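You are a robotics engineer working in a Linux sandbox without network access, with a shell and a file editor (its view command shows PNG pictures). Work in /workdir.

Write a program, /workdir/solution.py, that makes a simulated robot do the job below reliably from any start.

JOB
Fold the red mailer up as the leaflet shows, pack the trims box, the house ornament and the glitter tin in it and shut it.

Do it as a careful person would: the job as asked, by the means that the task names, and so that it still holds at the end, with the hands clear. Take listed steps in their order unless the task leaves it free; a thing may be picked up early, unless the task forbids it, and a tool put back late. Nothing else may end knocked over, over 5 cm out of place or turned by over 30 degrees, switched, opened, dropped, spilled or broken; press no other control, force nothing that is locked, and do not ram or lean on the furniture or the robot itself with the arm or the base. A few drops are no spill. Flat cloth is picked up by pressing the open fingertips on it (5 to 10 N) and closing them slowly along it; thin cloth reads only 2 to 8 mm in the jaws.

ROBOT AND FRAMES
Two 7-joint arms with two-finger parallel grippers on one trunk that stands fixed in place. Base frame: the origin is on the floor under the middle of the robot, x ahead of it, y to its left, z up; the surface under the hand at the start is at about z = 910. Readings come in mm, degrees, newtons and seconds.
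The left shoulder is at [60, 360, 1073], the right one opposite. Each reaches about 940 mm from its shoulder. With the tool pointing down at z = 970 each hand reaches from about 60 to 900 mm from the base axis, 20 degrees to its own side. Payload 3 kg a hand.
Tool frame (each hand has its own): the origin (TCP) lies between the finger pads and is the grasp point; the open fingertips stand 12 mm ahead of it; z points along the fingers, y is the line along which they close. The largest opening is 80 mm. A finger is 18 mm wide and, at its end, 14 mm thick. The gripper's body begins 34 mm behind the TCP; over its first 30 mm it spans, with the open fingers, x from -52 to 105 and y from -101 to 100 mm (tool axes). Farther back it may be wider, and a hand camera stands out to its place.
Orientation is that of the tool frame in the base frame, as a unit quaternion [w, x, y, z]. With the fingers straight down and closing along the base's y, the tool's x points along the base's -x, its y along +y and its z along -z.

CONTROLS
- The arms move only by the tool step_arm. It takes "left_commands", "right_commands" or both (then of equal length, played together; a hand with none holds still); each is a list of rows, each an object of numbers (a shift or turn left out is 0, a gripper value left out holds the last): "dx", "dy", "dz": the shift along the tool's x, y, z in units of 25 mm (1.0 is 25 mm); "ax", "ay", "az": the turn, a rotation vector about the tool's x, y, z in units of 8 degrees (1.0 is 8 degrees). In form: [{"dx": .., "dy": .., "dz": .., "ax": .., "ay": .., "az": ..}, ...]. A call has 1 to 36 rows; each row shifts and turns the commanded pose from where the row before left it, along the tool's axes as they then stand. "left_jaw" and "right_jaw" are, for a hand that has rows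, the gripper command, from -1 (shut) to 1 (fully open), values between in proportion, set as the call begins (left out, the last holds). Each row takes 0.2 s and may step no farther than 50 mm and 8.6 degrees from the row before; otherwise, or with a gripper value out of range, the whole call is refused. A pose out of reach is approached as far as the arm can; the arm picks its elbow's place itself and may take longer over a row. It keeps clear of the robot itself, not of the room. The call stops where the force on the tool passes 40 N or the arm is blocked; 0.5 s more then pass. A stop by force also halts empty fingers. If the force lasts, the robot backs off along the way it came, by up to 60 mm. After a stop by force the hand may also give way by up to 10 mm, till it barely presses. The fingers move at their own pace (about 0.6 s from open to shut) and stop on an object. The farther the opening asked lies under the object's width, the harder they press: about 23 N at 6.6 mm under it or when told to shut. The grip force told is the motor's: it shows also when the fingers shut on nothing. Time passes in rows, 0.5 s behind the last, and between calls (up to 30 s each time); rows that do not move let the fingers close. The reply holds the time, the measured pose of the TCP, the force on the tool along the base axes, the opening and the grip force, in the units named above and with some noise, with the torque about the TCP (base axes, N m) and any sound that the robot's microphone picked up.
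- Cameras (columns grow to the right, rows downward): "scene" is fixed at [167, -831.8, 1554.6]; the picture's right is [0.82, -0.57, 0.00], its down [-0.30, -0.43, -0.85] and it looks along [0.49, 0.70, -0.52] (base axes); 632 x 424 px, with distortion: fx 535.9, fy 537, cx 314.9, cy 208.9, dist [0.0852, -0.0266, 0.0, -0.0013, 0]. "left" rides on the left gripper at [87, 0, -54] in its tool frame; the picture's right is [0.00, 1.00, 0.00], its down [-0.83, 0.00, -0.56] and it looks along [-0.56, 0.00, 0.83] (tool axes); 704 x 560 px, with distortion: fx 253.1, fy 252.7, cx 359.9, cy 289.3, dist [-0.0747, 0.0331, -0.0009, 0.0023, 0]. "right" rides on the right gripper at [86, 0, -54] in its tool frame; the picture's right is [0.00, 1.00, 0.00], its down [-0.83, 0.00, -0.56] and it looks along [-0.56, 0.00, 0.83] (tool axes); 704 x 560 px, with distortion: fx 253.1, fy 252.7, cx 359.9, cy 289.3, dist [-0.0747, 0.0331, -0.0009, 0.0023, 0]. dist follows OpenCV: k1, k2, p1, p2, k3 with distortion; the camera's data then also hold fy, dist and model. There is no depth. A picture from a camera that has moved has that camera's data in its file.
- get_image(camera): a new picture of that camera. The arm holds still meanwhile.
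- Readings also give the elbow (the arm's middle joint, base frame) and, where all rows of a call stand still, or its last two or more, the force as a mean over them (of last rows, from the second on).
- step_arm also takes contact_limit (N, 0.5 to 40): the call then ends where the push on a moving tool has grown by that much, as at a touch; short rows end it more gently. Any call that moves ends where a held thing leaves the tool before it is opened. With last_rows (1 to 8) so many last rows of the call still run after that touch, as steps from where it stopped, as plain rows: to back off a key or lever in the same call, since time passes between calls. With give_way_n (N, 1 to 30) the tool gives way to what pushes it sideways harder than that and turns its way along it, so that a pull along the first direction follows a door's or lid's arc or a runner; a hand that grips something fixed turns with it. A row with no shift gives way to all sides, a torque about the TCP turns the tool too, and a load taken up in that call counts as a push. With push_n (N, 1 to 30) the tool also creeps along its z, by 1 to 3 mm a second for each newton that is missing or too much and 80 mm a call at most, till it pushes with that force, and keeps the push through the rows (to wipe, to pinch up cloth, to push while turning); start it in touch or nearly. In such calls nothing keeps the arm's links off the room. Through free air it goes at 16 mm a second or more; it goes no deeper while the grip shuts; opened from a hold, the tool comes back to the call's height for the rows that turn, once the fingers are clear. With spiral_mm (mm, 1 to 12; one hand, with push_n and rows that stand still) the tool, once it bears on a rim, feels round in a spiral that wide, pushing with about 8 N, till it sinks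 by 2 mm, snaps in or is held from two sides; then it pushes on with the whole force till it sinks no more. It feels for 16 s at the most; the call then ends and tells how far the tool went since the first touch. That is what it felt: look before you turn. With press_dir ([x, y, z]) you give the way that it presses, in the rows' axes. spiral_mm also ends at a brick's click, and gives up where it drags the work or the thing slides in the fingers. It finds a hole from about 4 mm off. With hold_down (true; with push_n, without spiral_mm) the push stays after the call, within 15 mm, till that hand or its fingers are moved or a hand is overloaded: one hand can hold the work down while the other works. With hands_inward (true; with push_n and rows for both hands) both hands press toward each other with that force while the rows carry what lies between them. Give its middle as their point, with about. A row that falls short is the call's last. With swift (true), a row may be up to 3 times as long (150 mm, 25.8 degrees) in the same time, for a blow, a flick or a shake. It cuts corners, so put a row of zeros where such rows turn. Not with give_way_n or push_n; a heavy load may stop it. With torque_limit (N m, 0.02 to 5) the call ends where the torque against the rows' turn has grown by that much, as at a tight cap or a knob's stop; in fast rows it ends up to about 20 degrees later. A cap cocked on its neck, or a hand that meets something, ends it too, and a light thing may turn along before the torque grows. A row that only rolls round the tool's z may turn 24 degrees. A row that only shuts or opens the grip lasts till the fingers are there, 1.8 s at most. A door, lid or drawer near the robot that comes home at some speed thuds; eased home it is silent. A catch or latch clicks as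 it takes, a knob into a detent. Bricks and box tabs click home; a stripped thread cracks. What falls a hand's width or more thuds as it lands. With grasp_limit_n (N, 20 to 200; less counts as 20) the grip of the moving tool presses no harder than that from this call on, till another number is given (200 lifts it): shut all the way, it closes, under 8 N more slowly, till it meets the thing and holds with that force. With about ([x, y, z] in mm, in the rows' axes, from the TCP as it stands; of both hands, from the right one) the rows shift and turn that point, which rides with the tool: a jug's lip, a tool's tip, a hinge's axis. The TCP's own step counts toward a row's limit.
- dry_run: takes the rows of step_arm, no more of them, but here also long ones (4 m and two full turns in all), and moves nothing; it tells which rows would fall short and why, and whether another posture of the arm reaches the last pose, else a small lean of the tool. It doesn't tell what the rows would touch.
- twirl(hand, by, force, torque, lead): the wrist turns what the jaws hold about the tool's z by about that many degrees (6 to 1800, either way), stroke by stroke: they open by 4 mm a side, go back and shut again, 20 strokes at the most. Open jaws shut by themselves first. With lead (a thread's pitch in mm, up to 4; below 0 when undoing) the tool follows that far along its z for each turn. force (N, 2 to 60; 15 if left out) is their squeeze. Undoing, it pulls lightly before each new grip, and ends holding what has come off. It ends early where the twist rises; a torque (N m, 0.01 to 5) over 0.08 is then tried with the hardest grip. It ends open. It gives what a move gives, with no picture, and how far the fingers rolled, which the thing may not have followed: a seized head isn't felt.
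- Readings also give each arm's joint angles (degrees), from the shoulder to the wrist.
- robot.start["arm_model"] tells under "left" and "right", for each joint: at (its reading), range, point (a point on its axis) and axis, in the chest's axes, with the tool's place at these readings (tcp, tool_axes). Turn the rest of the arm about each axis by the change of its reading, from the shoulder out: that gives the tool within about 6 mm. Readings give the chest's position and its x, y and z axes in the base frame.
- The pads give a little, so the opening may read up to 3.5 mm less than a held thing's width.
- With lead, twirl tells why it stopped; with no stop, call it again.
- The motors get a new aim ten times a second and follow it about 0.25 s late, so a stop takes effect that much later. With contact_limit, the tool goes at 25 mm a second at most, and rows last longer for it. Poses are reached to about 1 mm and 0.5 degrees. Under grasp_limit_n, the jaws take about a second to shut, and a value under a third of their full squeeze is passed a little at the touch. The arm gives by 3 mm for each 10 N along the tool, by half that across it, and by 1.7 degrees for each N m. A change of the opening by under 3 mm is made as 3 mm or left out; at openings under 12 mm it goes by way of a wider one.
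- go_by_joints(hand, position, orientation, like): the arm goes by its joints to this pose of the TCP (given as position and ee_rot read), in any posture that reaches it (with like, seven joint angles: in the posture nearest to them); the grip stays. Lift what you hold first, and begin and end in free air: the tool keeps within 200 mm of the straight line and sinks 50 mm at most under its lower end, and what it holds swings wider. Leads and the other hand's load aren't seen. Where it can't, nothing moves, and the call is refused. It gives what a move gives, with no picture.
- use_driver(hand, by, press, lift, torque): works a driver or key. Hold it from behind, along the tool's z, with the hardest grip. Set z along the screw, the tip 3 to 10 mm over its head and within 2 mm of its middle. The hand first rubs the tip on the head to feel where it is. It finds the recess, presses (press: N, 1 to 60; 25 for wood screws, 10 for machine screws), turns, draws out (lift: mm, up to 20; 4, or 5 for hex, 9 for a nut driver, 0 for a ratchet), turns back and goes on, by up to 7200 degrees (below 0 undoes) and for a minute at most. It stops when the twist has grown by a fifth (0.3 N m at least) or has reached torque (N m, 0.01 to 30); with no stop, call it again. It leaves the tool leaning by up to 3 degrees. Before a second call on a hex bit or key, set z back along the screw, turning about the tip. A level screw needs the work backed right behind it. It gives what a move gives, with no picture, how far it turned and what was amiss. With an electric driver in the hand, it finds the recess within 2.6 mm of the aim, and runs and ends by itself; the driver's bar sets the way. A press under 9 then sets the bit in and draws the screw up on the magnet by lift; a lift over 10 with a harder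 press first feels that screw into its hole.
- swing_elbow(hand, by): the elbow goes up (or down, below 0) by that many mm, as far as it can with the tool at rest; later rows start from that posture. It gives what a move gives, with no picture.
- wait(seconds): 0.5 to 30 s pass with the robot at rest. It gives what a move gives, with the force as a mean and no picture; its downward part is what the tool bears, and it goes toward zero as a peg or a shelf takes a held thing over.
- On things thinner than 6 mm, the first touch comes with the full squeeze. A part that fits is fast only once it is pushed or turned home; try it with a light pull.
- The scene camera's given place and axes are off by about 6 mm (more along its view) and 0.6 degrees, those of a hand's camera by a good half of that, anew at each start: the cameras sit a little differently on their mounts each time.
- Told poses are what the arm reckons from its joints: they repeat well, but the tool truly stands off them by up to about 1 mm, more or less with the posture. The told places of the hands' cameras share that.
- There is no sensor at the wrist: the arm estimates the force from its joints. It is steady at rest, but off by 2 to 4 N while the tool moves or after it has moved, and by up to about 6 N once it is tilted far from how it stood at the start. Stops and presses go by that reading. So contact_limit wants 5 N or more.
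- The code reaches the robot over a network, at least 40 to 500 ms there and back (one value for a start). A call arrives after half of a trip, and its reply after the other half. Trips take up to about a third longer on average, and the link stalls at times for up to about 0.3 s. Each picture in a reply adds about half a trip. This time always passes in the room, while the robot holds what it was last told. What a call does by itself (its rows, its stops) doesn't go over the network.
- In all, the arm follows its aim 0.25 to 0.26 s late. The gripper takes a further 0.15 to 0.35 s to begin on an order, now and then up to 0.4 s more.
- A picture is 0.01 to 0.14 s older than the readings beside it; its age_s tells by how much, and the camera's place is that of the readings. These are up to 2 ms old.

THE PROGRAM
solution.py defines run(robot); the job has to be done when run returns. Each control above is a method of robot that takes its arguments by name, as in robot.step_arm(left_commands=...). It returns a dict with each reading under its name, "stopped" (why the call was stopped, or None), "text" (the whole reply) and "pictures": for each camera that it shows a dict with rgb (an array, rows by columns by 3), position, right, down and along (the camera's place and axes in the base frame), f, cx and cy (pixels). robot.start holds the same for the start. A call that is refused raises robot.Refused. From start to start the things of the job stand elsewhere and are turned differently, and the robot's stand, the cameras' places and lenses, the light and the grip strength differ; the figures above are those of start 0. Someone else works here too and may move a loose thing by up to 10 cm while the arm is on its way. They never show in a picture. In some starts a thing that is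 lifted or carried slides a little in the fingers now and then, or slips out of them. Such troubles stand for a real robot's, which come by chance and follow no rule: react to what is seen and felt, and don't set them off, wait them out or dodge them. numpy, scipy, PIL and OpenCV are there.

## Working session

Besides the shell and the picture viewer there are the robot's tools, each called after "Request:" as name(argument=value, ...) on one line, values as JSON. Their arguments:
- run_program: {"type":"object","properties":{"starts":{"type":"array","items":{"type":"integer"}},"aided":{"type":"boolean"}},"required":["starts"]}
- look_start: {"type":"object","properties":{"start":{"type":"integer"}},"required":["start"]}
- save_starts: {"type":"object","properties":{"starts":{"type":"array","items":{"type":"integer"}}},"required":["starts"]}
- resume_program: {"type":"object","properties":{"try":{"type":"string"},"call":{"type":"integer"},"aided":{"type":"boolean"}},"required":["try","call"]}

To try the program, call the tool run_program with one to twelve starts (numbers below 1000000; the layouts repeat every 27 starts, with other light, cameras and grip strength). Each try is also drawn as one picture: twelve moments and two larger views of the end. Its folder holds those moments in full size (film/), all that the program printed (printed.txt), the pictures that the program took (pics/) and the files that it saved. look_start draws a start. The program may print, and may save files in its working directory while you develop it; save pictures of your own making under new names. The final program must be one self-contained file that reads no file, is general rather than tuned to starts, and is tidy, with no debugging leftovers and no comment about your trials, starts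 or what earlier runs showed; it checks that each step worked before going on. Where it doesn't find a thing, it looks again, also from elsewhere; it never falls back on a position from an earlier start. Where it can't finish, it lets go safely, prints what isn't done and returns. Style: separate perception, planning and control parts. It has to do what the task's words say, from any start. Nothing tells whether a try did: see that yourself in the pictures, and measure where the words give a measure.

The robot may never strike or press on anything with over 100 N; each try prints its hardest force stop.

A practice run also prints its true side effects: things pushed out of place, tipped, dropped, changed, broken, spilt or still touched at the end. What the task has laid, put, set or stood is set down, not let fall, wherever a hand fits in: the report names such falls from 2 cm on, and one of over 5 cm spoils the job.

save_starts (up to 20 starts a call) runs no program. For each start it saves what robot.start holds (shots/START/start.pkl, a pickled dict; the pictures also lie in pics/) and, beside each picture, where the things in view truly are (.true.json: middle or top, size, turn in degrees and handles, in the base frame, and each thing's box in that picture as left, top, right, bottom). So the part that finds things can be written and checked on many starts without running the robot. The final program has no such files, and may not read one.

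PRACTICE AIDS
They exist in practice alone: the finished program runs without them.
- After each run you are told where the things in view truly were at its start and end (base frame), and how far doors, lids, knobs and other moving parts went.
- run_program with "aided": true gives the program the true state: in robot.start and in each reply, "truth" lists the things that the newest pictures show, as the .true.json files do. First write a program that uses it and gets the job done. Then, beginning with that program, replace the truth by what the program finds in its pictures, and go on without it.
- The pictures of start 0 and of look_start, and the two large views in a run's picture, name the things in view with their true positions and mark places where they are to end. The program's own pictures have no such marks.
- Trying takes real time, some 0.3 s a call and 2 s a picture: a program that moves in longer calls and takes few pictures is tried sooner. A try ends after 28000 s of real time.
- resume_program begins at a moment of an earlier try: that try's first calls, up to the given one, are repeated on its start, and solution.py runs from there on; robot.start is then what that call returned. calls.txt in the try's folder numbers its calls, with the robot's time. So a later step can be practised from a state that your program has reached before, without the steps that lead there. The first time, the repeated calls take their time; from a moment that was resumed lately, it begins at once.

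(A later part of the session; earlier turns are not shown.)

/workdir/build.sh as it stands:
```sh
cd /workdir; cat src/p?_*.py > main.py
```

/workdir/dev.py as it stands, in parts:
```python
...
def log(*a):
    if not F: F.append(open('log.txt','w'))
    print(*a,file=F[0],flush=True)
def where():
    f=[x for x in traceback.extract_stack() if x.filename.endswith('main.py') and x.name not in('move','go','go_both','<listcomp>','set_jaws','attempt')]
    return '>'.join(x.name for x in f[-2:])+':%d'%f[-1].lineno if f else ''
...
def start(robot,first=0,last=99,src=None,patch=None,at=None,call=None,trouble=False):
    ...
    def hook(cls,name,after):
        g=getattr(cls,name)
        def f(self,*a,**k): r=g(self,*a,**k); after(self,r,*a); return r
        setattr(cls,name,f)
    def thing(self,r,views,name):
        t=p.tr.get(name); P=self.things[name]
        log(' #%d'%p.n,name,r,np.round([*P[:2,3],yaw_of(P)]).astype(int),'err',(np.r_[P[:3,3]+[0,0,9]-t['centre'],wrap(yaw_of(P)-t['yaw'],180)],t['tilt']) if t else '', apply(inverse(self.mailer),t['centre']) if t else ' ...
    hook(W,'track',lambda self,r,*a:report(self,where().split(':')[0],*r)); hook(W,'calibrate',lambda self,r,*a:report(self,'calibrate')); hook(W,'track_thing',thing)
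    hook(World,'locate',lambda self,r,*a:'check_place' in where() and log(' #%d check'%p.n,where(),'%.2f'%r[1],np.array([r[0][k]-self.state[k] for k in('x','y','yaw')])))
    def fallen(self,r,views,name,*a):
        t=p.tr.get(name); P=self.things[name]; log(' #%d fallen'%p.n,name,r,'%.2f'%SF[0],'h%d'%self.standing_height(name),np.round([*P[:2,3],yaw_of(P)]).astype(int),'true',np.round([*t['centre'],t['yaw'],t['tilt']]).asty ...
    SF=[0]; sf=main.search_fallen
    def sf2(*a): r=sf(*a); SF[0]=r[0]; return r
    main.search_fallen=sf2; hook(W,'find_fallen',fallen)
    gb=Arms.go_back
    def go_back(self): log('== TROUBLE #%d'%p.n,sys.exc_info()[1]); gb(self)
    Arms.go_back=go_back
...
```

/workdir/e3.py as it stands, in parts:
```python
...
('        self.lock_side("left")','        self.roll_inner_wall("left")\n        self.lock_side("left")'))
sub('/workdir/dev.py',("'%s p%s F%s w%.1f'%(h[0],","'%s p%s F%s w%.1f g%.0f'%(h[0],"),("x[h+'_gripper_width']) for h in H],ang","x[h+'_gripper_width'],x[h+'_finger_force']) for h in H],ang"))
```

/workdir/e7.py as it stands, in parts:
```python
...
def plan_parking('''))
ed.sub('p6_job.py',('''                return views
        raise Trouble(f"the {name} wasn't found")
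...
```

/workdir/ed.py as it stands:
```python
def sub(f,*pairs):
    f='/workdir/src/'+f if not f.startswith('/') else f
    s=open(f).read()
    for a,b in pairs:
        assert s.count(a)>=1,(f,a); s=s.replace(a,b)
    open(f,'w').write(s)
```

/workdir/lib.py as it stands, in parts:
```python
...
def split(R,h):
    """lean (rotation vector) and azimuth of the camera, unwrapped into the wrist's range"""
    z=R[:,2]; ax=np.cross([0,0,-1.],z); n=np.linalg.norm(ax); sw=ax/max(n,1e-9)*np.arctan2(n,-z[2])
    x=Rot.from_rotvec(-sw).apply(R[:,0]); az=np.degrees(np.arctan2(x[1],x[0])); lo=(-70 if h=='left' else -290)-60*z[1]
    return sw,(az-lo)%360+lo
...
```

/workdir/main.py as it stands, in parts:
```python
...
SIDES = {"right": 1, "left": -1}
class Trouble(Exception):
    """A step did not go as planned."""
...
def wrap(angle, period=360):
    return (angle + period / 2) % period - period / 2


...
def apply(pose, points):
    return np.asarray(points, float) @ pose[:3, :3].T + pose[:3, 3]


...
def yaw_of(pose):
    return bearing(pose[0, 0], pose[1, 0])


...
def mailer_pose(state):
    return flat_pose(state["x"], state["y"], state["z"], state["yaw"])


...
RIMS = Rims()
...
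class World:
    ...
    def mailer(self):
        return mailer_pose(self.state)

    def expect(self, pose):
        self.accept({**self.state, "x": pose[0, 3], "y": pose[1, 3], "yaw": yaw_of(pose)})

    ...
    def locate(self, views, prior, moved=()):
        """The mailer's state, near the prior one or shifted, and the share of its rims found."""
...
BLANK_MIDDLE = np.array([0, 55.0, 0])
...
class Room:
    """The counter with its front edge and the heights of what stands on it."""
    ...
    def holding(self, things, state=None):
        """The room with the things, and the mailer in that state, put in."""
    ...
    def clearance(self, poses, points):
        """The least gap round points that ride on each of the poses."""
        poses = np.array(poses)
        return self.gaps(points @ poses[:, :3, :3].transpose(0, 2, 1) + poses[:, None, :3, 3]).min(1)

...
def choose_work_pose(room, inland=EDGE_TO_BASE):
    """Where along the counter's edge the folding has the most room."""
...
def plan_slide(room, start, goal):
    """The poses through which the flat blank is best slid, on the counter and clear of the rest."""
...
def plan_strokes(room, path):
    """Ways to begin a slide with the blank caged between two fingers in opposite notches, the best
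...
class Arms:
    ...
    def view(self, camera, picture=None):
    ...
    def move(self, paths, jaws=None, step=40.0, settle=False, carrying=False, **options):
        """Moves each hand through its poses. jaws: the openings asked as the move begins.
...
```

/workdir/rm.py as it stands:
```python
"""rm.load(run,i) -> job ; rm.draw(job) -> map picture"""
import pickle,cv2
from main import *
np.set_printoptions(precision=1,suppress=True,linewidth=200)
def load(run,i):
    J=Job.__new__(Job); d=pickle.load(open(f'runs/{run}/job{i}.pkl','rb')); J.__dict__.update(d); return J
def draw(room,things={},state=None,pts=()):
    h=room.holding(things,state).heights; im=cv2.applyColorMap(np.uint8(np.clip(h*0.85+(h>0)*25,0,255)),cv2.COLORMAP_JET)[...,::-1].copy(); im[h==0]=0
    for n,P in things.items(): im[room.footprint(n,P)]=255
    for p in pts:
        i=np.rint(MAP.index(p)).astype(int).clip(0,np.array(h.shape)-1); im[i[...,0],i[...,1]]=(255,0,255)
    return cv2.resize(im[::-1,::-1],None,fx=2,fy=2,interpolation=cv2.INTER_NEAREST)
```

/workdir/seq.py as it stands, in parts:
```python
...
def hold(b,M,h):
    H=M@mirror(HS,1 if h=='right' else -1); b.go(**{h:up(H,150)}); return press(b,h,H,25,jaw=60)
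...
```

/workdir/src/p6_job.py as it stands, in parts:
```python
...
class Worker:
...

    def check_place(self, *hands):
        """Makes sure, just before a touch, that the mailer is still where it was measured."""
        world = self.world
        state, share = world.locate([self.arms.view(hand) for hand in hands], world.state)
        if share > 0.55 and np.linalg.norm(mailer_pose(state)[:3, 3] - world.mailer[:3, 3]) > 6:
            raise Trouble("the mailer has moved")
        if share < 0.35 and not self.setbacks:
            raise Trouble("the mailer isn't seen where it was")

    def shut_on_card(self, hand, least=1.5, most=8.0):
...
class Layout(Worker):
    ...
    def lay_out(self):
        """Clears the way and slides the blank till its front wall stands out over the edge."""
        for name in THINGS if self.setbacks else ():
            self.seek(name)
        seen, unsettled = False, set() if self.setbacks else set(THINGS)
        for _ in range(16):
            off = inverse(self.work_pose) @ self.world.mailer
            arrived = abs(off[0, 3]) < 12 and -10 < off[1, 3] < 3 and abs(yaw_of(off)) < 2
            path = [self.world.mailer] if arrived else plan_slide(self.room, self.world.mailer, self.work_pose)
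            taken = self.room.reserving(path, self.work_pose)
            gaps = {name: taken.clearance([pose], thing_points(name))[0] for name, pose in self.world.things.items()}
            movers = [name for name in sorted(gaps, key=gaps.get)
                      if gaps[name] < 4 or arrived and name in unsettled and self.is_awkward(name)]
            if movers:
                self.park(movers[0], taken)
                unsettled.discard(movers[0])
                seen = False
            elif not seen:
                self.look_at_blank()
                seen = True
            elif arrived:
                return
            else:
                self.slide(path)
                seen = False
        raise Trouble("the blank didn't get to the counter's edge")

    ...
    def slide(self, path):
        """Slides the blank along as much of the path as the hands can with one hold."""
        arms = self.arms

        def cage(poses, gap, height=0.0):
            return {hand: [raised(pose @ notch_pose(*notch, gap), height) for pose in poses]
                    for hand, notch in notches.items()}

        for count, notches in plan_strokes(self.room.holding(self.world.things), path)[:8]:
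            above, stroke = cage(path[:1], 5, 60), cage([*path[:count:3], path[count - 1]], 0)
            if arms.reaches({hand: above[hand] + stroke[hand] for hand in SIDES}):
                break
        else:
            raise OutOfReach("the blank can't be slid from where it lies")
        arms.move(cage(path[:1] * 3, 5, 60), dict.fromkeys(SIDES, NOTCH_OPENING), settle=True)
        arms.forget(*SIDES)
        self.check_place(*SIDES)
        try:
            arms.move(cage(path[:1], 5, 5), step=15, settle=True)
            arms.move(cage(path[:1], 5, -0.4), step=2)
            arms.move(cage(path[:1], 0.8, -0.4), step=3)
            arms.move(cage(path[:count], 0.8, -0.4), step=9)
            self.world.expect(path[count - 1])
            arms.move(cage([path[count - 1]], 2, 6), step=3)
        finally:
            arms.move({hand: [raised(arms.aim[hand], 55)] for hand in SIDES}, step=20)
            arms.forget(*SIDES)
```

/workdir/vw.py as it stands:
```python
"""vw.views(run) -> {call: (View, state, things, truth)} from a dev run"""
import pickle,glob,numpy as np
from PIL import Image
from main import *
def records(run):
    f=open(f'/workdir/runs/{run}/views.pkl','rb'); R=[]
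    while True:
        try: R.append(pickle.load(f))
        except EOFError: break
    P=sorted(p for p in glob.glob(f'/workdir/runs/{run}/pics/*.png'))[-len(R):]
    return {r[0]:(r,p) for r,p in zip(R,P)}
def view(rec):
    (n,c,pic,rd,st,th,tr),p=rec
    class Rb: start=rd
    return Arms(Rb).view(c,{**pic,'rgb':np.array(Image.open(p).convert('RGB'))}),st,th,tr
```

```bash
cd /workdir && cat > t38.py <<'E'
import vw,rm
from main import *
J=rm.load('133_start73',1); J2=rm.load('133_start73',2)
R=vw.records('133_start73')
for n,(r,p) in R.items():
    if 40<n<70: s=r[4]; print(n,r[1],np.round([s['x'],s['y'],s['yaw']],1))
print(J.work_pose[:2,3],J2.work_pose[:2,3],np.abs(J.room.heights-J2.room.heights).max())
st=R[47][0][4]
path=plan_slide(J.room,mailer_pose(st),J.work_pose)
rim=np.column_stack([RIMS.points, np.zeros(len(RIMS.points))])[RIMS.cut]
for p,c in zip(path,J.room.clearance(path,rim)): print(np.round([*p[:2,3],yaw_of(p)]),apply(p,BLANK_MIDDLE)[:2],c)
for c,n in plan_strokes(J.room.holding(J2.world.things),path)[:4]: print(c,n)
E
python t38.py; sed -n '/def move/,/def set_jaws/p' src/p5_control.py
```

```text
42 right [ 687.3  214.2 -141.2]
43 left [ 687.3  214.2 -141.2]
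47 right [ 686.9  214.1 -141.2]
48 left [ 686.9  214.1 -141.2]
62 right [549.2 140.  -90. ]
63 left [549.2 140.  -90. ]
67 right [574.4 199.7 -98.6]
68 left [574.4 199.7 -98.6]
[549.2 140. ] [549.2 140. ] 0.0
[ 687.  214. -141.] [721.4 171.3] 48.16637831516918
[ 667.  200. -138.] [703.2 159.1] 42.5205832509386
[ 647.  187. -136.] [685.3 147.3] 37.73592452822641
[ 628.  173. -133.] [668.1 136.1] 41.7612260356422
[ 610.  161. -130.] [652.  125.8] 52.0
[ 600.  156. -127.] [643.8 122.6] 56.0
[ 592.  152. -124.] [637.3 120.9] 45.60701700396552
[ 584.  148. -121.] [630.8 119.1] 31.240998703626616
[ 576.  144. -118.] [624.3 117.4] 20.0
[ 568.  139. -116.] [617.8 115.6] 12.0
[ 561.  135. -113.] [611.3 113.9] 16.0
[ 553.  131. -110.] [604.8 112.2] 20.0
[ 546.  127. -107.] [598.3 110.4] 28.284271247461902
[ 538.  122. -104.] [591.8 108.7] 34.17601498127012
[ 533.  119. -101.] [586.9 108.4] 36.87817782917155
[536. 123. -99.] [590.  115.2] 32.2490309931942
[539. 128. -96.] [594.1 123. ] 24.331050121192877
[544. 134. -93.] [599.  131.3] 16.492422502470642
[549. 140. -90.] [604.2 140. ] 11.313708498984761
19 {'left': [1, -1, 270, 20], 'right': [0, 1, 0, 0]}
19 {'left': [0, -1, 180, 20], 'right': [1, 1, 0, 0]}
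19 {'left': [1, -1, 270, 20], 'right': [0, 1, 90, 0]}
19 {'left': [1, -1, 180, 20], 'right': [0, 1, 0, 0]}
    def move(self, paths, jaws=None, step=40.0, settle=False, carrying=False, **options):
        """Moves each hand through its poses. jaws: the openings asked as the move begins.
        settle: the move ends in free air, where the aim can be set to the measured pose.
        carrying: it is a trouble if what the fingers hold leaves them."""
        ahead = self._fill(paths, step)
        openings = {f"{hand}_jaw": float(opening) * 2 / OPEN - 1 for hand, opening in (jaws or {}).items()}
        self.trail.append(({hand: [self.aim[hand]] for hand in paths}, dict(self.asked)))
        self.asked.update(jaws or {})
        while any(ahead.values()):
            commands = {f"{hand}_commands": rows_along([self.aim[hand], *poses[:self.ROWS]])
                        for hand, poses in ahead.items()}
            length = max(sum(np.abs(list(row.values())).sum() for row in rows) for rows in commands.values())
            if length > 2.5 and not self._in_reach(commands):
                raise OutOfReach(f"a move of the {' and '.join(paths)} hand is out of reach")
            try:
                self.reading = self.robot.step_arm(**commands, **openings, **options)
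            except self.robot.Refused as refusal:
                raise Trouble(f"a move was refused: {refusal}")
            self.clicks += "click" in self._heard(self.reading)
            stop = self.reading["stopped"]
            row = re.search(r"row (\d+)", stop or "")
            done = min(int(row.group(1)) - 1 if row else self.ROWS, len(next(iter(ahead.values()))) - bool(stop))
            for hand, poses in ahead.items():
                self.trail[-1][0][hand] += poses[:done]
                self.aim[hand] = self.trail[-1][0][hand][-1]
            ahead = {hand: poses[done:] for hand, poses in ahead.items()}
            if not stop:
                continue
            self.aim.update({hand: self.pose(hand) for hand in paths})
            if "held thing" not in stop:
                raise Trouble(stop.split(";")[0])
            if carrying:
                self.forget(*paths)
                raise LostGrip("the thing left the fingers")
            ahead = self._fill(ahead, step)
        if settle:
            self.aim.update({hand: self.pose(hand) for hand in paths})

    def take_posture(self, hand, joints):
        """Keeps the tool's pose, in free air, and bends the arm about as the joint angles say."""
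        if np.abs(np.subtract(self.reading[f"{hand}_joint angles"], joints)[[0, 2]]).max() < 45:
            return
        quaternion = np.roll(Rotation.from_matrix(self.aim[hand][:3, :3]).as_quat(), 1)
        try:
            self.reading = self.robot.go_by_joints(hand=hand, position=self.aim[hand][:3, 3].tolist(),
                                                   orientation=quaternion.tolist(), like=list(joints))
        except self.robot.Refused:
            return
        self.aim[hand] = self.pose(hand)

    def set_jaws(self, hand, opening, rows=4):
```

```bash
cd /workdir && cat > t39.py <<'E'
"""slide strokes: expected against true end pose"""
import vw,re,glob,sys,os
from main import *
np.set_printoptions(precision=0,suppress=True,linewidth=200)
for d in sorted(glob.glob('runs/*/job2.pkl')):
    run=d.split('/')[1]
    if int(run[:3])<int(sys.argv[1]) or not os.path.exists(f'runs/{run}/job1.pkl'): continue
    L=open(f'runs/{run}/log.txt').read().split('== 2 ')[0].splitlines()
    try: R=vw.records(run)
    except Exception as e: continue
    blocks=[];cur=[]
    for l in L:
        if 'lay_out>slide' in l and l.startswith('  .#'): cur.append(l)
        elif cur and 'overlook' in l: blocks.append(cur); cur=[]
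    for b in blocks:
        n=int(re.search(r'#(\d+)',b[-1]).group(1)); k=min([m for m in R if m>n],default=None)
        if k is None or len(b)<6: continue
        r=R[k][0]; s=r[4]; t=[t for t in r[6] or [] if t['name']=='red mailer']
        if not t: continue
        e=np.array([t[0]['centre'][0]-s['x'],t[0]['centre'][1]-s['y'],wrap(t[0]['yaw']-s['yaw'])])
        f=lambda l:' '.join(re.findall(r'[rl] p\[.*?\] F\[.*?\]',l))
        print(run,n,e,'***' if np.abs(e).max()>8 else '',f(b[3]),'->',f(b[-3]))
E
python t39.py 100 | cut -c1-200
```

```text
100_start11 48 [2. 0. 0.]  r p[557  67 925] F[0 1 3] l p[731 336 924] F[2 0 0] -> r p[508  41 925] F[ 0 -2  4] l p[593 349 924] F[ 0 -2  0]
100_start12 29 [1. 0. 0.]  r p[637  -1 924] F[ 2 -3  3] l p[588 300 925] F[1 2 1] -> r p[594  26 924] F[ 6 -2  3] l p[485 310 925] F[0 2 2]
100_start13 29 [1. 0. 0.]  r p[680 -20 925] F[ 0 -1  4] l p[648 272 925] F[0 3 0] -> r p[534  24 925] F[-3 -2  2] l p[665 285 924] F[2 1 0]
100_start14 29 [ 2.  0. -1.]  r p[ 614 -108  925] F[ 3 -1  0] l p[591 197 924] F[0 2 2] -> r p[591 -85 925] F[ 4 -1  2] l p[484 201 925] F[1 2 1]
100_start17 49 [ 1. -0.  0.]  r p[693 -68 924] F[ 1 -3  1] l p[606 225 924] F[-3 -1  1] -> r p[434 -36 925] F[ 0 -2  0] l p[541 248 924] F[-2 -1  6]
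100_start18 29 [2. 0. 1.]  r p[579 -26 925] F[ 1 -3  3] l p[604 278 924] F[-1  0  2] -> r p[507  26 925] F[ 3 -3  3] l p[615 311 924] F[-1 -1  2]
100_start19 50 [-3.  0. -1.]  r p[594  86 924] F[-2  0  2] l p[750 350 925] F[2 2 3] -> r p[591   0 924] F[-3 -2  3] l p[484 287 925] F[ 0 -1  1]
100_start20 48 [2. 0. 0.]  r p[561  -5 925] F[ 0 -3  3] l p[574 300 924] F[1 0 0] -> r p[484   9 924] F[ 0 -3  2] l p[591 294 925] F[1 1 1]
105_start10 29 [-1. -0.  0.]  r p[575  18 924] F[-1 -3  3] l p[710 308 924] F[2 2 3] -> r p[555  47 925] F[-1 -2  3] l p[641 354 924] F[-2  1  0]
105_start16 48 [-0. -2. -1.]  r p[ 635 -130  925] F[-1 -4  3] l p[714 214 924] F[0 4 4] -> r p[434 -76 925] F[ 0 -3  5] l p[706 147 924] F[0 2 3]
105_start21 29 [ 2.  0. -1.]  r p[624 -63 925] F[-1 -1  0] l p[630 242 925] F[1 2 3] -> r p[641 -15 924] F[ 0 -3  0] l p[533 270 924] F[-2  1  3]
105_start23 48 [2. 0. 1.]  r p[567  33 924] F[-1 -2  1] l p[690 330 924] F[2 2 2] -> r p[510  35 925] F[2 0 1] l p[592 344 924] F[ 2 -2 -1]
105_start23 63 [-1.  0.  0.]  r p[599  36 924] F[ 1 -1  3] l p[488 320 924] F[-1  0  2] -> r p[593  36 924] F[-2  0  4] l p[486 321 924] F[-2 -2  1]
105_start24 50 [-2.  3.  1.]  r p[615  33 924] F[ 0 -5 -1] l p[599 392 924] F[3 5 2] -> r p[459 161 923] F[ 0 -2 -1] l p[807 242 924] F[0 3 2]
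105_start24 66 [-3.  0.  0.]  r p[650 -14 924] F[ 1 -1  0] l p[511 256 924] F[0 2 3] -> r p[535  65 925] F[ 1 -5 -1] l p[642 349 924] F[-4  3  8]
105_start27 48 [2. 0. 1.]  r p[586 -38 925] F[ 0 -3  3] l p[601 255 925] F[-1  1  2] -> r p[433 -62 925] F[ 4 -3  4] l p[566 202 925] F[2 7 6]
105_start27 63 [1. 1. 0.]  r p[570 -61 925] F[ 4 -2  2] l p[437 199 925] F[-3 -1  2] -> r p[565 -61 925] F[ 5 -1  3] l p[437 201 925] F[1 1 2]
105_start3 29 [-1.  0.  0.]  r p[616 -95 924] F[ 2 -2  2] l p[473 161 924] F[-1  4  4] -> r p[615 -31 924] F[ 0 -1  0] l p[485 230 925] F[ 2 -2  0]
105_start7 73 [-2. -1.  1.]  r p[643 -46 924] F[ 1 -3  0] l p[648 261 925] F[0 4 4] -> r p[485 -30 926] F[0 0 3] l p[592 254 925] F[-2  0  5]
108_start10 35 [-1. -1.  0.]  r p[575  18 924] F[-3 -4  2] l p[710 309 924] F[-1  1  3] -> r p[556  45 924] F[-2 -3  3] l p[641 354 924] F[-1  0  4]
108_start13 35 [1. 0. 0.]  r p[680 -19 925] F[-1 -2  3] l p[648 272 924] F[-1  2  2] -> r p[533  24 925] F[-3 -3  7] l p[664 286 924] F[-2  0  2]
108_start15 56 [-1. -0.  0.]  r p[701 -57 924] F[ 1 -3  2] l p[579 275 925] F[-2  5  4] -> r p[468  98 925] F[-3 -2 -1] l p[795 222 924] F[1 2 4]
108_start15 71 [-17.  21. -22.] *** r p[718 -40 924] F[ 1 -2  2] l p[500 173 924] F[-2  2  2] -> r p[718 -40 924] F[ 1 -2  2] l p[500 173 924] F[-2  2  2]
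108_start15 100 [-2.  0.  0.]  r p[652 -46 924] F[ 0 -2  1] l p[530 233 924] F[0 4 3] -> r p[584  24 924] F[-2 -4  6] l p[691 310 924] F[-1  3  5]
108_start2 35 [1. 0. 1.]  r p[582 -28 925] F[-1 -1  3] l p[699 255 925] F[1 2 0] -> r p[508  -5 924] F[-1 -3  5] l p[616 281 925] F[0 2 1]
108_start25 34 [-2. -1.  0.]  r p[599  24 925] F[ 2 -3  4] l p[468 286 925] F[-1 -1  2] -> r p[614  63 925] F[ 0 -3  5] l p[484 326 925] F[-1 -3  4]
108_start26 56 [-1. -0. -1.]  r p[505  13 925] F[ 0 -2  3] l p[726 245 925] F[1 2 3] -> r p[544 -79 924] F[-1  2  5] l p[460 230 925] F[0 2 0]
108_start27 54 [3. 0. 1.]  r p[585 -37 925] F[ 1 -3  2] l p[602 256 925] F[0 4 2] -> r p[433 -60 925] F[ 5 -3  3] l p[567 202 925] F[5 4 2]
108_start27 69 [0. 0. 0.]  r p[569 -60 925] F[ 4 -2  2] l p[438 201 925] F[-3  3  4] -> r p[565 -61 925] F[ 6 -1  2] l p[436 201 925] F[ 1 -1  4]
108_start3 35 [-0. -0.  0.]  r p[616 -95 924] F[ 2 -1  2] l p[473 160 924] F[0 0 5] -> r p[615 -31 925] F[-1 -2  0] l p[485 230 924] F[ 0 -1  2]
109_start31 35 [ 1. -1.  0.]  r p[576 -28 924] F[-2 -4  2] l p[715 244 925] F[2 3 4] -> r p[555   1 924] F[-4 -2  4] l p[664 284 925] F[-3  2  6]
109_start32 95 [22. -2.  6.] *** r p[585 -46 924] F[-2 -4  2] l p[696 290 926] F[1 4 4] -> r p[454 116 924] F[-1 -1 -1] l p[799 190 927] F[-2  4  8]
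109_start32 112 [-4.  0.  1.]  r p[693 -45 924] F[ 2 -3  2] l p[513 204 925] F[-1  2  2] -> r p[485   8 924] F[ 0 -3  3] l p[592 295 925] F[-1  2  3]
109_start33 61 [-1. -2.  0.]  r p[754 119 927] F[ 4 -1  3] l p[412 194 925] F[-10   2   6] -> r p[507   4 927] F[-2 -5  5] l p[755 247 924] F[0 5 5]
109_start35 35 [-4.  1.  1.]  r p[548 -30 924] F[ 2 -2  0] l p[608 270 925] F[1 4 2] -> r p[533  10 924] F[-1 -2  2] l p[642 295 924] F[-3  2  4]
109_start36 40 [ 0. -1.  0.]  r p[631   8 924] F[ 1 -2  2] l p[486 261 924] F[-2  1  1] -> r p[617  49 925] F[ 2 -2  1] l p[487 311 924] F[ 1 -4  3]
109_start38 55 [ 0. -2.  0.]  r p[559  67 926] F[-3 -1  3] l p[733 335 925] F[ 3 -1  3] -> r p[510  40 925] F[-2 -2  6] l p[593 348 924] F[ 1 -4  4]
109_start39 35 [1. 0. 0.]  r p[636  -1 924] F[0 0 1] l p[588 300 924] F[0 1 3] -> r p[591  42 925] F[0 0 1] l p[484 325 924] F[-2 -1  2]
109_start41 35 [ 2.  0. -1.]  r p[ 614 -107  925] F[ 1 -3  2] l p[590 198 924] F[0 2 2] -> r p[591 -74 925] F[ 3 -4  3] l p[483 212 924] F[-1  2  0]
109_start44 56 [ 6. -3.  3.]  r p[692 -69 924] F[ 2 -3  1] l p[639 220 924] F[2 1 1] -> r p[434 -31 926] F[ 0 -1  2] l p[565 231 924] F[-2  1  4]
109_start44 71 [-1.  1.  0.]  r p[577 -30 925] F[ 2 -3  0] l p[433 226 924] F[-1  2  1] -> r p[565 -30 924] F[ 0  0 -1] l p[434 231 924] F[-3  0  4]
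109_start45 35 [ 1. -1.  0.]  r p[579 -26 925] F[1 0 1] l p[605 279 924] F[0 1 3] -> r p[508  40 924] F[ 2 -1  2] l p[614 326 924] F[ 1 -1  5]
109_start46 57 [-1.  0. -0.]  r p[594  85 924] F[1 0 3] l p[747 348 924] F[ 0  0 -1] -> r p[591  -9 924] F[1 0 4] l p[484 275 924] F[-1  0  0]
109_start47 55 [3. 1. 1.]  r p[561  -4 924] F[-1 -5  3] l p[574 300 924] F[0 3 2] -> r p[483  10 924] F[ 2 -3  2] l p[591 295 925] F[0 3 1]
119_start50 55 [1. 0. 0.]  r p[565  33 925] F[-1 -2  2] l p[689 328 924] F[3 2 2] -> r p[508  41 924] F[-1 -3 -1] l p[591 349 924] F[2 2 5]
119_start55 35 [1. 1. 0.]  r p[ 598 -105  925] F[-1 -3  2] l p[601 201 924] F[1 0 3] -> r p[533 -70 925] F[-2 -3  3] l p[641 215 924] F[-2 -2  4]
129_start61 55 [-1.  0.  0.]  r p[646 -47 925] F[-4 -3  1] l p[649 259 925] F[1 2 1] -> r p[484 -30 925] F[-4 -3  5] l p[592 254 924] F[-1  2  1]
129_start62 35 [-1.  0.  0.]  r p[550 -30 925] F[-1 -1  3] l p[609 268 924] F[ 2  1 -1] -> r p[536  10 925] F[ 0 -2  1] l p[643 294 925] F[ 0  1 -1]
129_start63 35 [0. 0. 0.]  r p[630   7 924] F[ 1 -1  2] l p[484 261 924] F[-4  2  6] -> r p[615  49 924] F[ 1 -2  2] l p[485 311 924] F[-2 -1  6]
129_start64 35 [0. 0. 0.]  r p[576  17 924] F[2 1 2] l p[712 308 925] F[2 2 2] -> r p[559  40 924] F[0 3 0] l p[641 350 924] F[-2 -1  3]
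129_start65 55 [-0. -1.  0.]  r p[557  66 925] F[-2 -2  4] l p[730 335 924] F[1 2 0] -> r p[509  39 925] F[ 0 -2  4] l p[592 349 924] F[ 2 -2  3]
129_start66 35 [4. 0. 1.]  r p[554  16 925] F[-3 -3  2] l p[715 276 924] F[0 4 3] -> r p[509  25 925] F[ 2 -4  2] l p[614 312 924] F[0 1 1]
129_start66 50 [ 2.  0. -0.]  r p[622  52 925] F[ 4 -3  2] l p[484 310 924] F[-4  3  4] -> r p[616  50 925] F[ 4 -1  2] l p[484 310 924] F[-3  2  3]
129_start67 35 [-3.  0.  1.]  r p[680 -19 924] F[ 0 -3  4] l p[617 280 924] F[-2  3  2] -> r p[534  54 925] F[-1  0  1] l p[642 340 924] F[-3  2  0]
129_start68 35 [ 2.  1. -1.]  r p[644 -92 924] F[-1 -1  0] l p[591 195 925] F[0 0 0] -> r p[615 -50 925] F[ 0 -2  1] l p[485 211 924] F[-1  0 -1]
129_start68 50 [-1.  1.  0.]  r p[617 -51 924] F[-2 -3  1] l p[488 213 925] F[-2  2  3] -> r p[615 -50 924] F[-2 -2  2] l p[485 211 924] F[-2  0  3]
129_start69 57 [ 19. -26.  11.] *** r p[731 -45 924] F[ 0 -2  0] l p[547 264 924] F[-2  4  2] -> r p[473  96 923] F[-1  0 -1] l p[802 232 924] F[-3  3  5]
129_start69 75 [-3.  0.  1.]  r p[732 -56 924] F[ 0 -1 -1] l p[509 152 924] F[-1  1  0] -> r p[583  24 925] F[-1 -2 -1] l p[690 309 924] F[ 0  0 -1]
129_start70 55 [ 1. -0.  1.]  r p[ 636 -132  925] F[ 2 -4  3] l p[545 160 924] F[0 3 3] -> r p[433 -86 925] F[ 1 -1  2] l p[540 199 924] F[0 0 3]
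129_start71 57 [ 5. -1.  1.]  r p[693 -70 924] F[ 0 -2  1] l p[606 224 924] F[1 4 4] -> r p[434 -43 924] F[ 0 -2  2] l p[541 244 924] F[-3  1  5]
129_start71 72 [-1.  0.  0.]  r p[571 -41 924] F[ 1 -1  0] l p[436 218 924] F[-1  1  3] -> r p[565 -40 924] F[0 0 0] l p[434 220 924] F[-4  2  5]
133_start72 35 [3. 0. 1.]  r p[549  -9 924] F[-1 -3  4] l p[604 278 924] F[ 1  1 -1] -> r p[485  49 924] F[ 0 -3  4] l p[615 310 924] F[2 0 0]
133_start72 50 [0. 1. 0.]  r p[619  50 924] F[1 0 3] l p[487 311 924] F[-1  0  0] -> r p[614  50 924] F[ 2 -2  3] l p[486 311 924] F[1 1 1]
133_start73 59 [26. 61. -9.] *** r p[541 150 925] F[-1 -1  0] l p[827 249 927] F[2 0 3] -> r p[506 -14 924] F[-6 -3  7] l p[609 269 928] F[ 3 -1  6]
133_start73 75 [-0. -1.  0.]  r p[594  41 925] F[ 0 -1  1] l p[530 339 924] F[1 2 3] -> r p[592 -14 925] F[ 0 -4  1] l p[485 270 924] F[-1  1  3]
133_start74 55 [-1.  0.  1.]  r p[561  -6 924] F[-2 -2  0] l p[575 300 924] F[2 1 2] -> r p[484   9 925] F[ 0  0 -2] l p[592 294 924] F[-1  1 -1]
133_start75 35 [0. 0. 0.]  r p[624 -63 925] F[ 2 -2  5] l p[629 243 925] F[-1  1  2] -> r p[641 -14 925] F[-3 -1  2] l p[534 271 924] F[-2 -1  2]
133_start76 59 [-5.  1.  1.]  r p[797 -54 927] F[ 3 -1  3] l p[491  23 925] F[-1  1  4] -> r p[507 -89 926] F[ 0 -6  5] l p[591 215 924] F[0 2 3]
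133_start77 74 [1. 0. 0.]  r p[567  33 924] F[-2 -2  1] l p[710 301 925] F[0 0 0] -> r p[509 -64 924] F[-1 -1  1] l p[615 220 925] F[1 0 0]
133_start78 57 [-2. -0. -0.]  r p[617  35 925] F[-2 -4 -1] l p[598 394 925] F[0 4 5] -> r p[459 162 924] F[-4 -4  4] l p[808 245 925] F[4 2 5]
133_start78 73 [-4.  0.  1.]  r p[649 -17 925] F[ 1 -3  2] l p[513 257 925] F[-1  3  3] -> r p[534  64 925] F[-2 -8  7] l p[641 350 924] F[-3  1  8]
133_start79 34 [-1.  1.  0.]  r p[598  25 924] F[2 0 2] l p[468 287 924] F[-2  0  3] -> r p[615  64 924] F[ 1 -3  4] l p[485 326 925] F[-1 -1  4]
133_start80 58 [-0.  1. -1.]  r p[504  11 925] F[-2  0  6] l p[726 243 925] F[1 3 1] -> r p[544 -75 924] F[-1 -2  4] l p[459 235 926] F[0 3 0]
133_start81 55 [2. 1. 0.]  r p[617 -50 925] F[ 1 -4  1] l p[570 266 924] F[2 0 4] -> r p[458 -14 925] F[-1 -3  0] l p[542 295 925] F[ 0 -2  2]
133_start82 35 [-2.  0.  1.]  r p[ 600 -104  924] F[-1 -3  1] l p[602 201 924] F[1 2 3] -> r p[534 -71 924] F[-1  0  0] l p[641 214 924] F[0 1 3]
133_start83 73 [1. 0. 0.]  r p[558  -2 924] F[0 0 2] l p[697 255 924] F[0 1 4] -> r p[483  10 925] F[1 1 1] l p[614 270 924] F[ 1 -1  4]
```

```bash
cd /workdir && cat > t40.py <<'E'
import pickle,numpy as np,sys,time
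from main import *
import rm
D=pickle.load(open('rooms.pkl','rb'))
for r,d in sorted(D.items(),key=lambda x:int(x[0].split('start')[1])%27):
    if int(r[:3])<109: continue
    room=Room(d['heights'],d['z'],d['edge']); wp=choose_work_pose(room)
    try: things=rm.load(r,2).world.things
    except Exception: continue
    pose=d['mailer']; o=[]
    for k in range(5):
        path=plan_slide(room,pose,wp); W=plan_strokes(room.holding(things),path)
        if not W: o.append('NONE'); break
        c,n=W[0]; up=[w for w in W if w[1]['left'][3]==0 and w[1]['right'][3]==0]
        lean=n['left'][3]+n['right'][3]
        o.append('%d/%d%s'%(c,len(path),' LEAN(up %s)'%(up[0][0] if up else None) if lean else ''))
        if lean and up and 'up' in sys.argv: c=up[0][0]
        pose=path[c-1]
        if c==len(path): break
    print(int(r.split('start')[1])%27,r,*o)
E
python t40.py | grep -v '^[0-9]* [0-9_a-z]* [0-9]*/[0-9]*$'; echo; python t40.py up | grep LEAN; sed -n '/def locate/,/def /p' src/p3_world.py
```

```text
5 109_start32 21/38 18/18
6 109_start33 26/43 18/18
15 129_start69 35/53 19/19
19 133_start73 19/19 LEAN(up 19)
22 133_start76 32/32 LEAN(up 11)
24 133_start78 28/44 17/17

19 133_start73 19/19 LEAN(up 19)
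22 133_start76 32/32 LEAN(up 11) 22/22
    def locate(self, views, prior, moved=()):
        """The mailer's state, near the prior one or shifted, and the share of its rims found."""
        fit = self._fit(views, prior, moved)
        if fit[1] < 0.75:
            overlap, state = Overlap(views), prior
            for step, count in ((24, 11), (8, 5)):
                offsets = np.array(sorted(np.arange(-5, 6) * step, key=abs)[:count])
                state = overlap.scan(state, x=state["x"] + offsets, y=state["y"] + offsets)
                state = overlap.scan(state, yaw=state["yaw"] + offsets / 4)
            other = self._fit(views, state, moved)
            if other[1] > fit[1] + 0.05:
                return other
        return fit

    def _fit(self, views, prior, moved):
```

```bash
cd /workdir && python - <<'E'
import ed
ed.sub('p6_job.py',("""    def check_place(self, *hands):
        \"\"\"Makes sure, just before a touch, that the mailer is still where it was measured.\"\"\"
        world = self.world
        state, share = world.locate([self.arms.view(hand) for hand in hands], world.state)
        if share > 0.55 and np.linalg.norm(mailer_pose(state)[:3, 3] - world.mailer[:3, 3]) > 6:
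            raise Trouble("the mailer has moved")
        if share < 0.35 and not self.setbacks:
            raise Trouble("the mailer isn't seen where it was")
""","""    def drift(self, *hands):
        \"\"\"How far the hands' cameras show the mailer off its place, and the share of its rims found.\"\"\"
        state, share = self.world.locate([self.arms.view(hand) for hand in hands], self.world.state)
        return np.linalg.norm(mailer_pose(state)[:3, 3] - self.world.mailer[:3, 3]) * (share > 0.55), share

    def check_place(self, *hands):
        \"\"\"Makes sure, just before a touch, that the mailer is still where it was measured.\"\"\"
        distance, share = self.drift(*hands)
        if distance > 6:
            raise Trouble("the mailer has moved")
        if share < 0.35 and not self.setbacks:
            raise Trouble("the mailer isn't seen where it was")
"""),
("""        \"\"\"Slides the blank along as much of the path as the hands can with one hold.\"\"\"""",
"""        \"\"\"Slides the blank along as much of the path as the hands can with one hold, and as it follows.\"\"\""""),
("""            arms.move(cage(path[:count], 0.8, -0.4), step=9)
            self.world.expect(path[count - 1])
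            arms.move(cage([path[count - 1]], 2, 6), step=3)
""","""            for stage in np.array_split(np.array(path[:count]), 1 + count // 6):
                arms.move(cage(stage, 0.8, -0.4), step=9)
                self.world.expect(stage[-1])
                if self.drift(*SIDES)[0] > 10:
                    break
            arms.move(cage(stage[-1:], 2, 6), step=3)
"""),("for _ in range(16):\n            off","for _ in range(24):\n            off"))
E
bash build.sh
python - <<'E'
import re
s=open('/workdir/dev.py').read()
s=s.replace("""'check_place' in where() and log(' #%d check'%p.n,where(),'%.2f'%r[1],np.array([r[0][k]-self.state[k] for k in('x','y','yaw')]))""",
"""'drift' in where() and log(' #%d check'%p.n,traceback.extract_stack()[-5].name,'%.2f'%r[1],np.array([r[0][k]-self.state[k] for k in('x','y','yaw')]),'true',np.array([*p.tr['red mailer']['centre'][:2],p.tr['red mailer']['yaw']])-[self.state[k] for k in('x','y','yaw')] if 'red mailer' in p.tr else '')""")
open('/workdir/dev.py','w').write(s)
E
cat > solution.py <<'E'
import sys; sys.path.insert(0,'/workdir')
import dev
def run(robot): dev.start(robot,1,2,'133_start73')
E
```

```text
(no output)
```

Request:
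resume_program(try="133_start73", call=19, aided=true)

```text
start 73: the program ran to its end; ended at 155 s after 96 calls; force stops 0; side effects: none; picture: runs/142_start73/film.png
truly, at the start (base frame, mm): red mailer middle [689.0, 215.0, 911.0], turned -141.0 degrees; trims box middle [748.0, -203.0, 919.0], turned -134.0 degrees; red mailer inside top [691.0, 212.0, 913.0], turned -141.0 degrees; house ornament middle [573.0, -214.0, 919.0], turned -128.0 degrees; glitter tin middle [601.0, -101.0, 919.0], turned -153.0 degrees; snowy tree middle [565.0, -307.0, 957.0], turned -90.0 degrees; window wall middle [442.0, -340.0, 949.0], turned -135.0 degrees; window wall middle [472.0, -370.0, 949.0], turned -135.0 degrees; red door gable middle [502.0, -400.0, 975.0], turned -135.0 degrees; snowy tree middle [618.0, -360.0, 957.0], turned -90.0 degrees; blue window gable middle [531.0, -429.0, 975.0], turned -135.0 degrees; wall holder middle [487.0, -385.0, 919.0], turned -135.0 degrees; red mailer right front ear middle [542.0, 208.0, 911.0], turned to -0.0 degrees (shut 90.0, open 0.0); red mailer front wall middle [634.0, 284.0, 911.0], turned to 0.0 degrees (shut 90.0, open 0.0); red mailer right outer wall middle [586.0, 132.0, 911.0], turned to -0.0 degrees (shut 90.0, open 0.0); red mailer right wall top middle [556.0, 109.0, 911.0], turned to 0.0 degrees (shut 90.0, open 0.0)
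truly, at the end (base frame, mm): red mailer middle [550.0, 140.0, 912.0], turned -90.0 degrees; trims box middle [748.0, -203.0, 919.0], turned -134.0 degrees; red mailer inside top [554.0, 140.0, 913.0], turned -90.0 degrees; house ornament middle [655.0, -261.0, 919.0], turned 135.0 degrees; glitter tin middle [657.0, -139.0, 919.0], turned -150.0 degrees; red mailer right outer wall middle [549.0, 7.0, 911.0], turned to -0.0 degrees (shut 90.0, open 0.0); red mailer right wall top middle [549.0, -30.0, 912.0], turned to 0.3 degrees (shut 90.0, open 0.0); red mailer left wall top middle [550.0, 310.0, 912.0], turned to 0.3 degrees (shut 90.0, open 0.0); red mailer left outer wall middle [550.0, 272.0, 912.0], turned to 0.0 degrees (shut 90.0, open 0.0); red mailer right back ear middle [636.0, 21.0, 912.0], turned to 0.0 degrees (shut 90.0, open 0.0); red mailer left back ear middle [636.0, 258.0, 912.0], turned to 0.0 degrees (shut 90.0, open 0.0); red mailer right inner wall middle [549.0, -67.0, 912.0], turned to 0.1 degrees (shut 90.0, open 0.0); red mailer left inner wall middle [550.0, 346.0, 912.0], turned to 0.0 degrees (shut 90.0, open 0.0); dishwasher tablet middle [620.0, 410.0, 917.0], turned -66.0 degrees; red mailer right front ear middle [463.0, 21.0, 912.0], turned to 0.3 degrees (shut 90.0, open 0.0); red mailer left front ear middle [463.0, 259.0, 912.0], turned to 0.1 degrees (shut 90.0, open 0.0)
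truly, parts that move: red mailer right front ear turns from 90 (shut) to 0 (open) degrees: -0 at the start, -0 to 0.3 on the way, 0.3 at the end; red mailer front wall turns from 90 (shut) to 0 (open) degrees: 0 at the start, 0 to 0.1 on the way, 0.1 at the end; red mailer right outer wall turns from 90 (shut) to 0 (open) degrees: -0 at the start, -0 to -0 on the way, -0 at the end; red mailer right wall top turns from 90 (shut) to 0 (open) degrees: 0 at the start, -0.1 to 0.3 on the way, 0.3 at the end; red mailer right back ear turns from 90 (shut) to 0 (open) degrees: 0 at the start, 0 to 0 on the way, 0 at the end; red mailer right lid wing turns from 90 (shut) to 0 (open) degrees: 0 at the start, 0 to 0 on the way, 0 at the end; red mailer left front ear turns from 90 (shut) to 0 (open) degrees: -0 at the start, -0 to 0.1 on the way, 0.1 at the end; red mailer right inner wall turns from 90 (shut) to 0 (open) degrees: 0 at the start, 0 to 0.1 on the way, 0.1 at the end
```

```bash
cd /workdir && awk '/== 1 /,/== 2 /' runs/142_start73/log.txt | grep -E 'slide|check|MOVED red|==' | cut -c1-170 | sed 's/| \[.*//'
```

```text
== 1 lay the blank out call 19 t=22
  .#46 t=66 lay_out>slide:2067 r p[535 151 984] F[-1  0 -1] w30.0 g0 l p[832 248 986] F[ 2 -2  0] w29.8 g0  
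 #48 check slide 0.84 [ 0.3  0.6 -0.1] true [1.8 0.9 0.2]
  .#50 t=68 lay_out>slide:2071 r p[535 151 930] F[ 0 -1  1] w30.0 g0 l p[833 249 932] F[ 0 -1  0] w29.8 g0  
  .#51 t=69 lay_out>slide:2072 r p[535 151 925] F[-1 -2  2] w30.0 g0 l p[832 248 927] F[ 1 -1  0] w29.8 g0  
  .#52 t=70 lay_out>slide:2073 r p[541 150 925] F[-1  1 -1] w30.0 g0 l p[826 249 927] F[ 3 -2  2] w30.0 g0  
  .#54 MOVED red mailer [ 689  215  911 -141] -> [ 642  203  911 -131    0] since 52
  .#54 t=74 lay_out>slide:2075 r p[478  70 925] F[0 0 3] w30.0 g0 l p[740 224 928] F[4 1 2] w30.1 g2  
 #56 check lay_out 0.47 [35.3 35.1 -2. ] true [32.1 42.  -1.2]
  .#58 MOVED red mailer [ 642  203  911 -131] -> [ 589  187  911 -117    0] since 56
  .#58 t=77 lay_out>slide:2075 r p[463  19 924] F[-1  0  4] w30.0 g0 l p[679 231 928] F[4 0 5] w30.1 g1  
 #60 check lay_out 0.60 [20.  44.1 -1.1] true [20.7 47.6 -1.4]
  .#61 t=79 lay_out>slide:2079 r p[462  19 929] F[-1 -1  0] w30.0 g0 l p[681 230 933] F[0 0 0] w29.8 g0  
  .#63 t=80 lay_out>slide:2081 r p[462  18 985] F[ 0  0 -2] w30.0 g0 l p[680 230 987] F[ 2 -1 -1] w29.8 g0  
  .#96 t=136 lay_out>slide:2067 r p[475  66 983] F[ 1 -1 -1] w30.2 g0 l p[700 306 985] F[2 1 0] w29.8 g0  
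 #98 check slide 0.81 [-0.5  0.6 -0. ] true [0.2 1.4 0.1]
  .#99 t=138 lay_out>slide:2071 r p[475  65 930] F[ 0 -2  2] w30.2 g0 l p[702 305 930] F[0 0 0] w29.8 g0  
  .#100 t=139 lay_out>slide:2072 r p[475  66 924] F[ 0 -2  2] w30.2 g0 l p[701 306 924] F[2 0 2] w29.7 g0  
  .#101 t=140 lay_out>slide:2073 r p[480  67 924] F[-1 -1  1] w30.1 g0 l p[696 304 924] F[2 1 3] w29.7 g0  
  .#103 MOVED red mailer [ 588  187  911 -117] -> [ 597   85  912 -104    0] since 101
  .#103 t=144 lay_out>slide:2075 r p[520 -57 924] F[0 2 2] w30.2 g0 l p[674 224 925] F[2 1 2] w29.8 g0  
 #105 check lay_out 0.72 [-1.4  0.7 -0.5] true [ 0.   1.9 -0.4]
  .#107 MOVED red mailer [ 597   85  911 -104] -> [550 139 912 -90   0] since 105
  .#107 t=149 lay_out>slide:2075 r p[507 -15 924] F[ 0 -4  0] w30.2 g0 l p[591 294 925] F[ 4 -2  4] w29.8 g0  
 #109 check lay_out 0.67 [-1.  -1.6 -0.1] true [ 0.8 -1.   0. ]
  .#110 t=151 lay_out>slide:2079 r p[506 -15 929] F[ 0 -1 -1] w30.2 g0 l p[592 296 930] F[ 2 -1 -1] w29.8 g0  
  .#111 t=152 lay_out>slide:2081 r p[506 -16 984] F[ 0  0 -1] w30.2 g0 l p[592 296 986] F[1 0 0] w29.8 g0  
== END call 115 t=155
```

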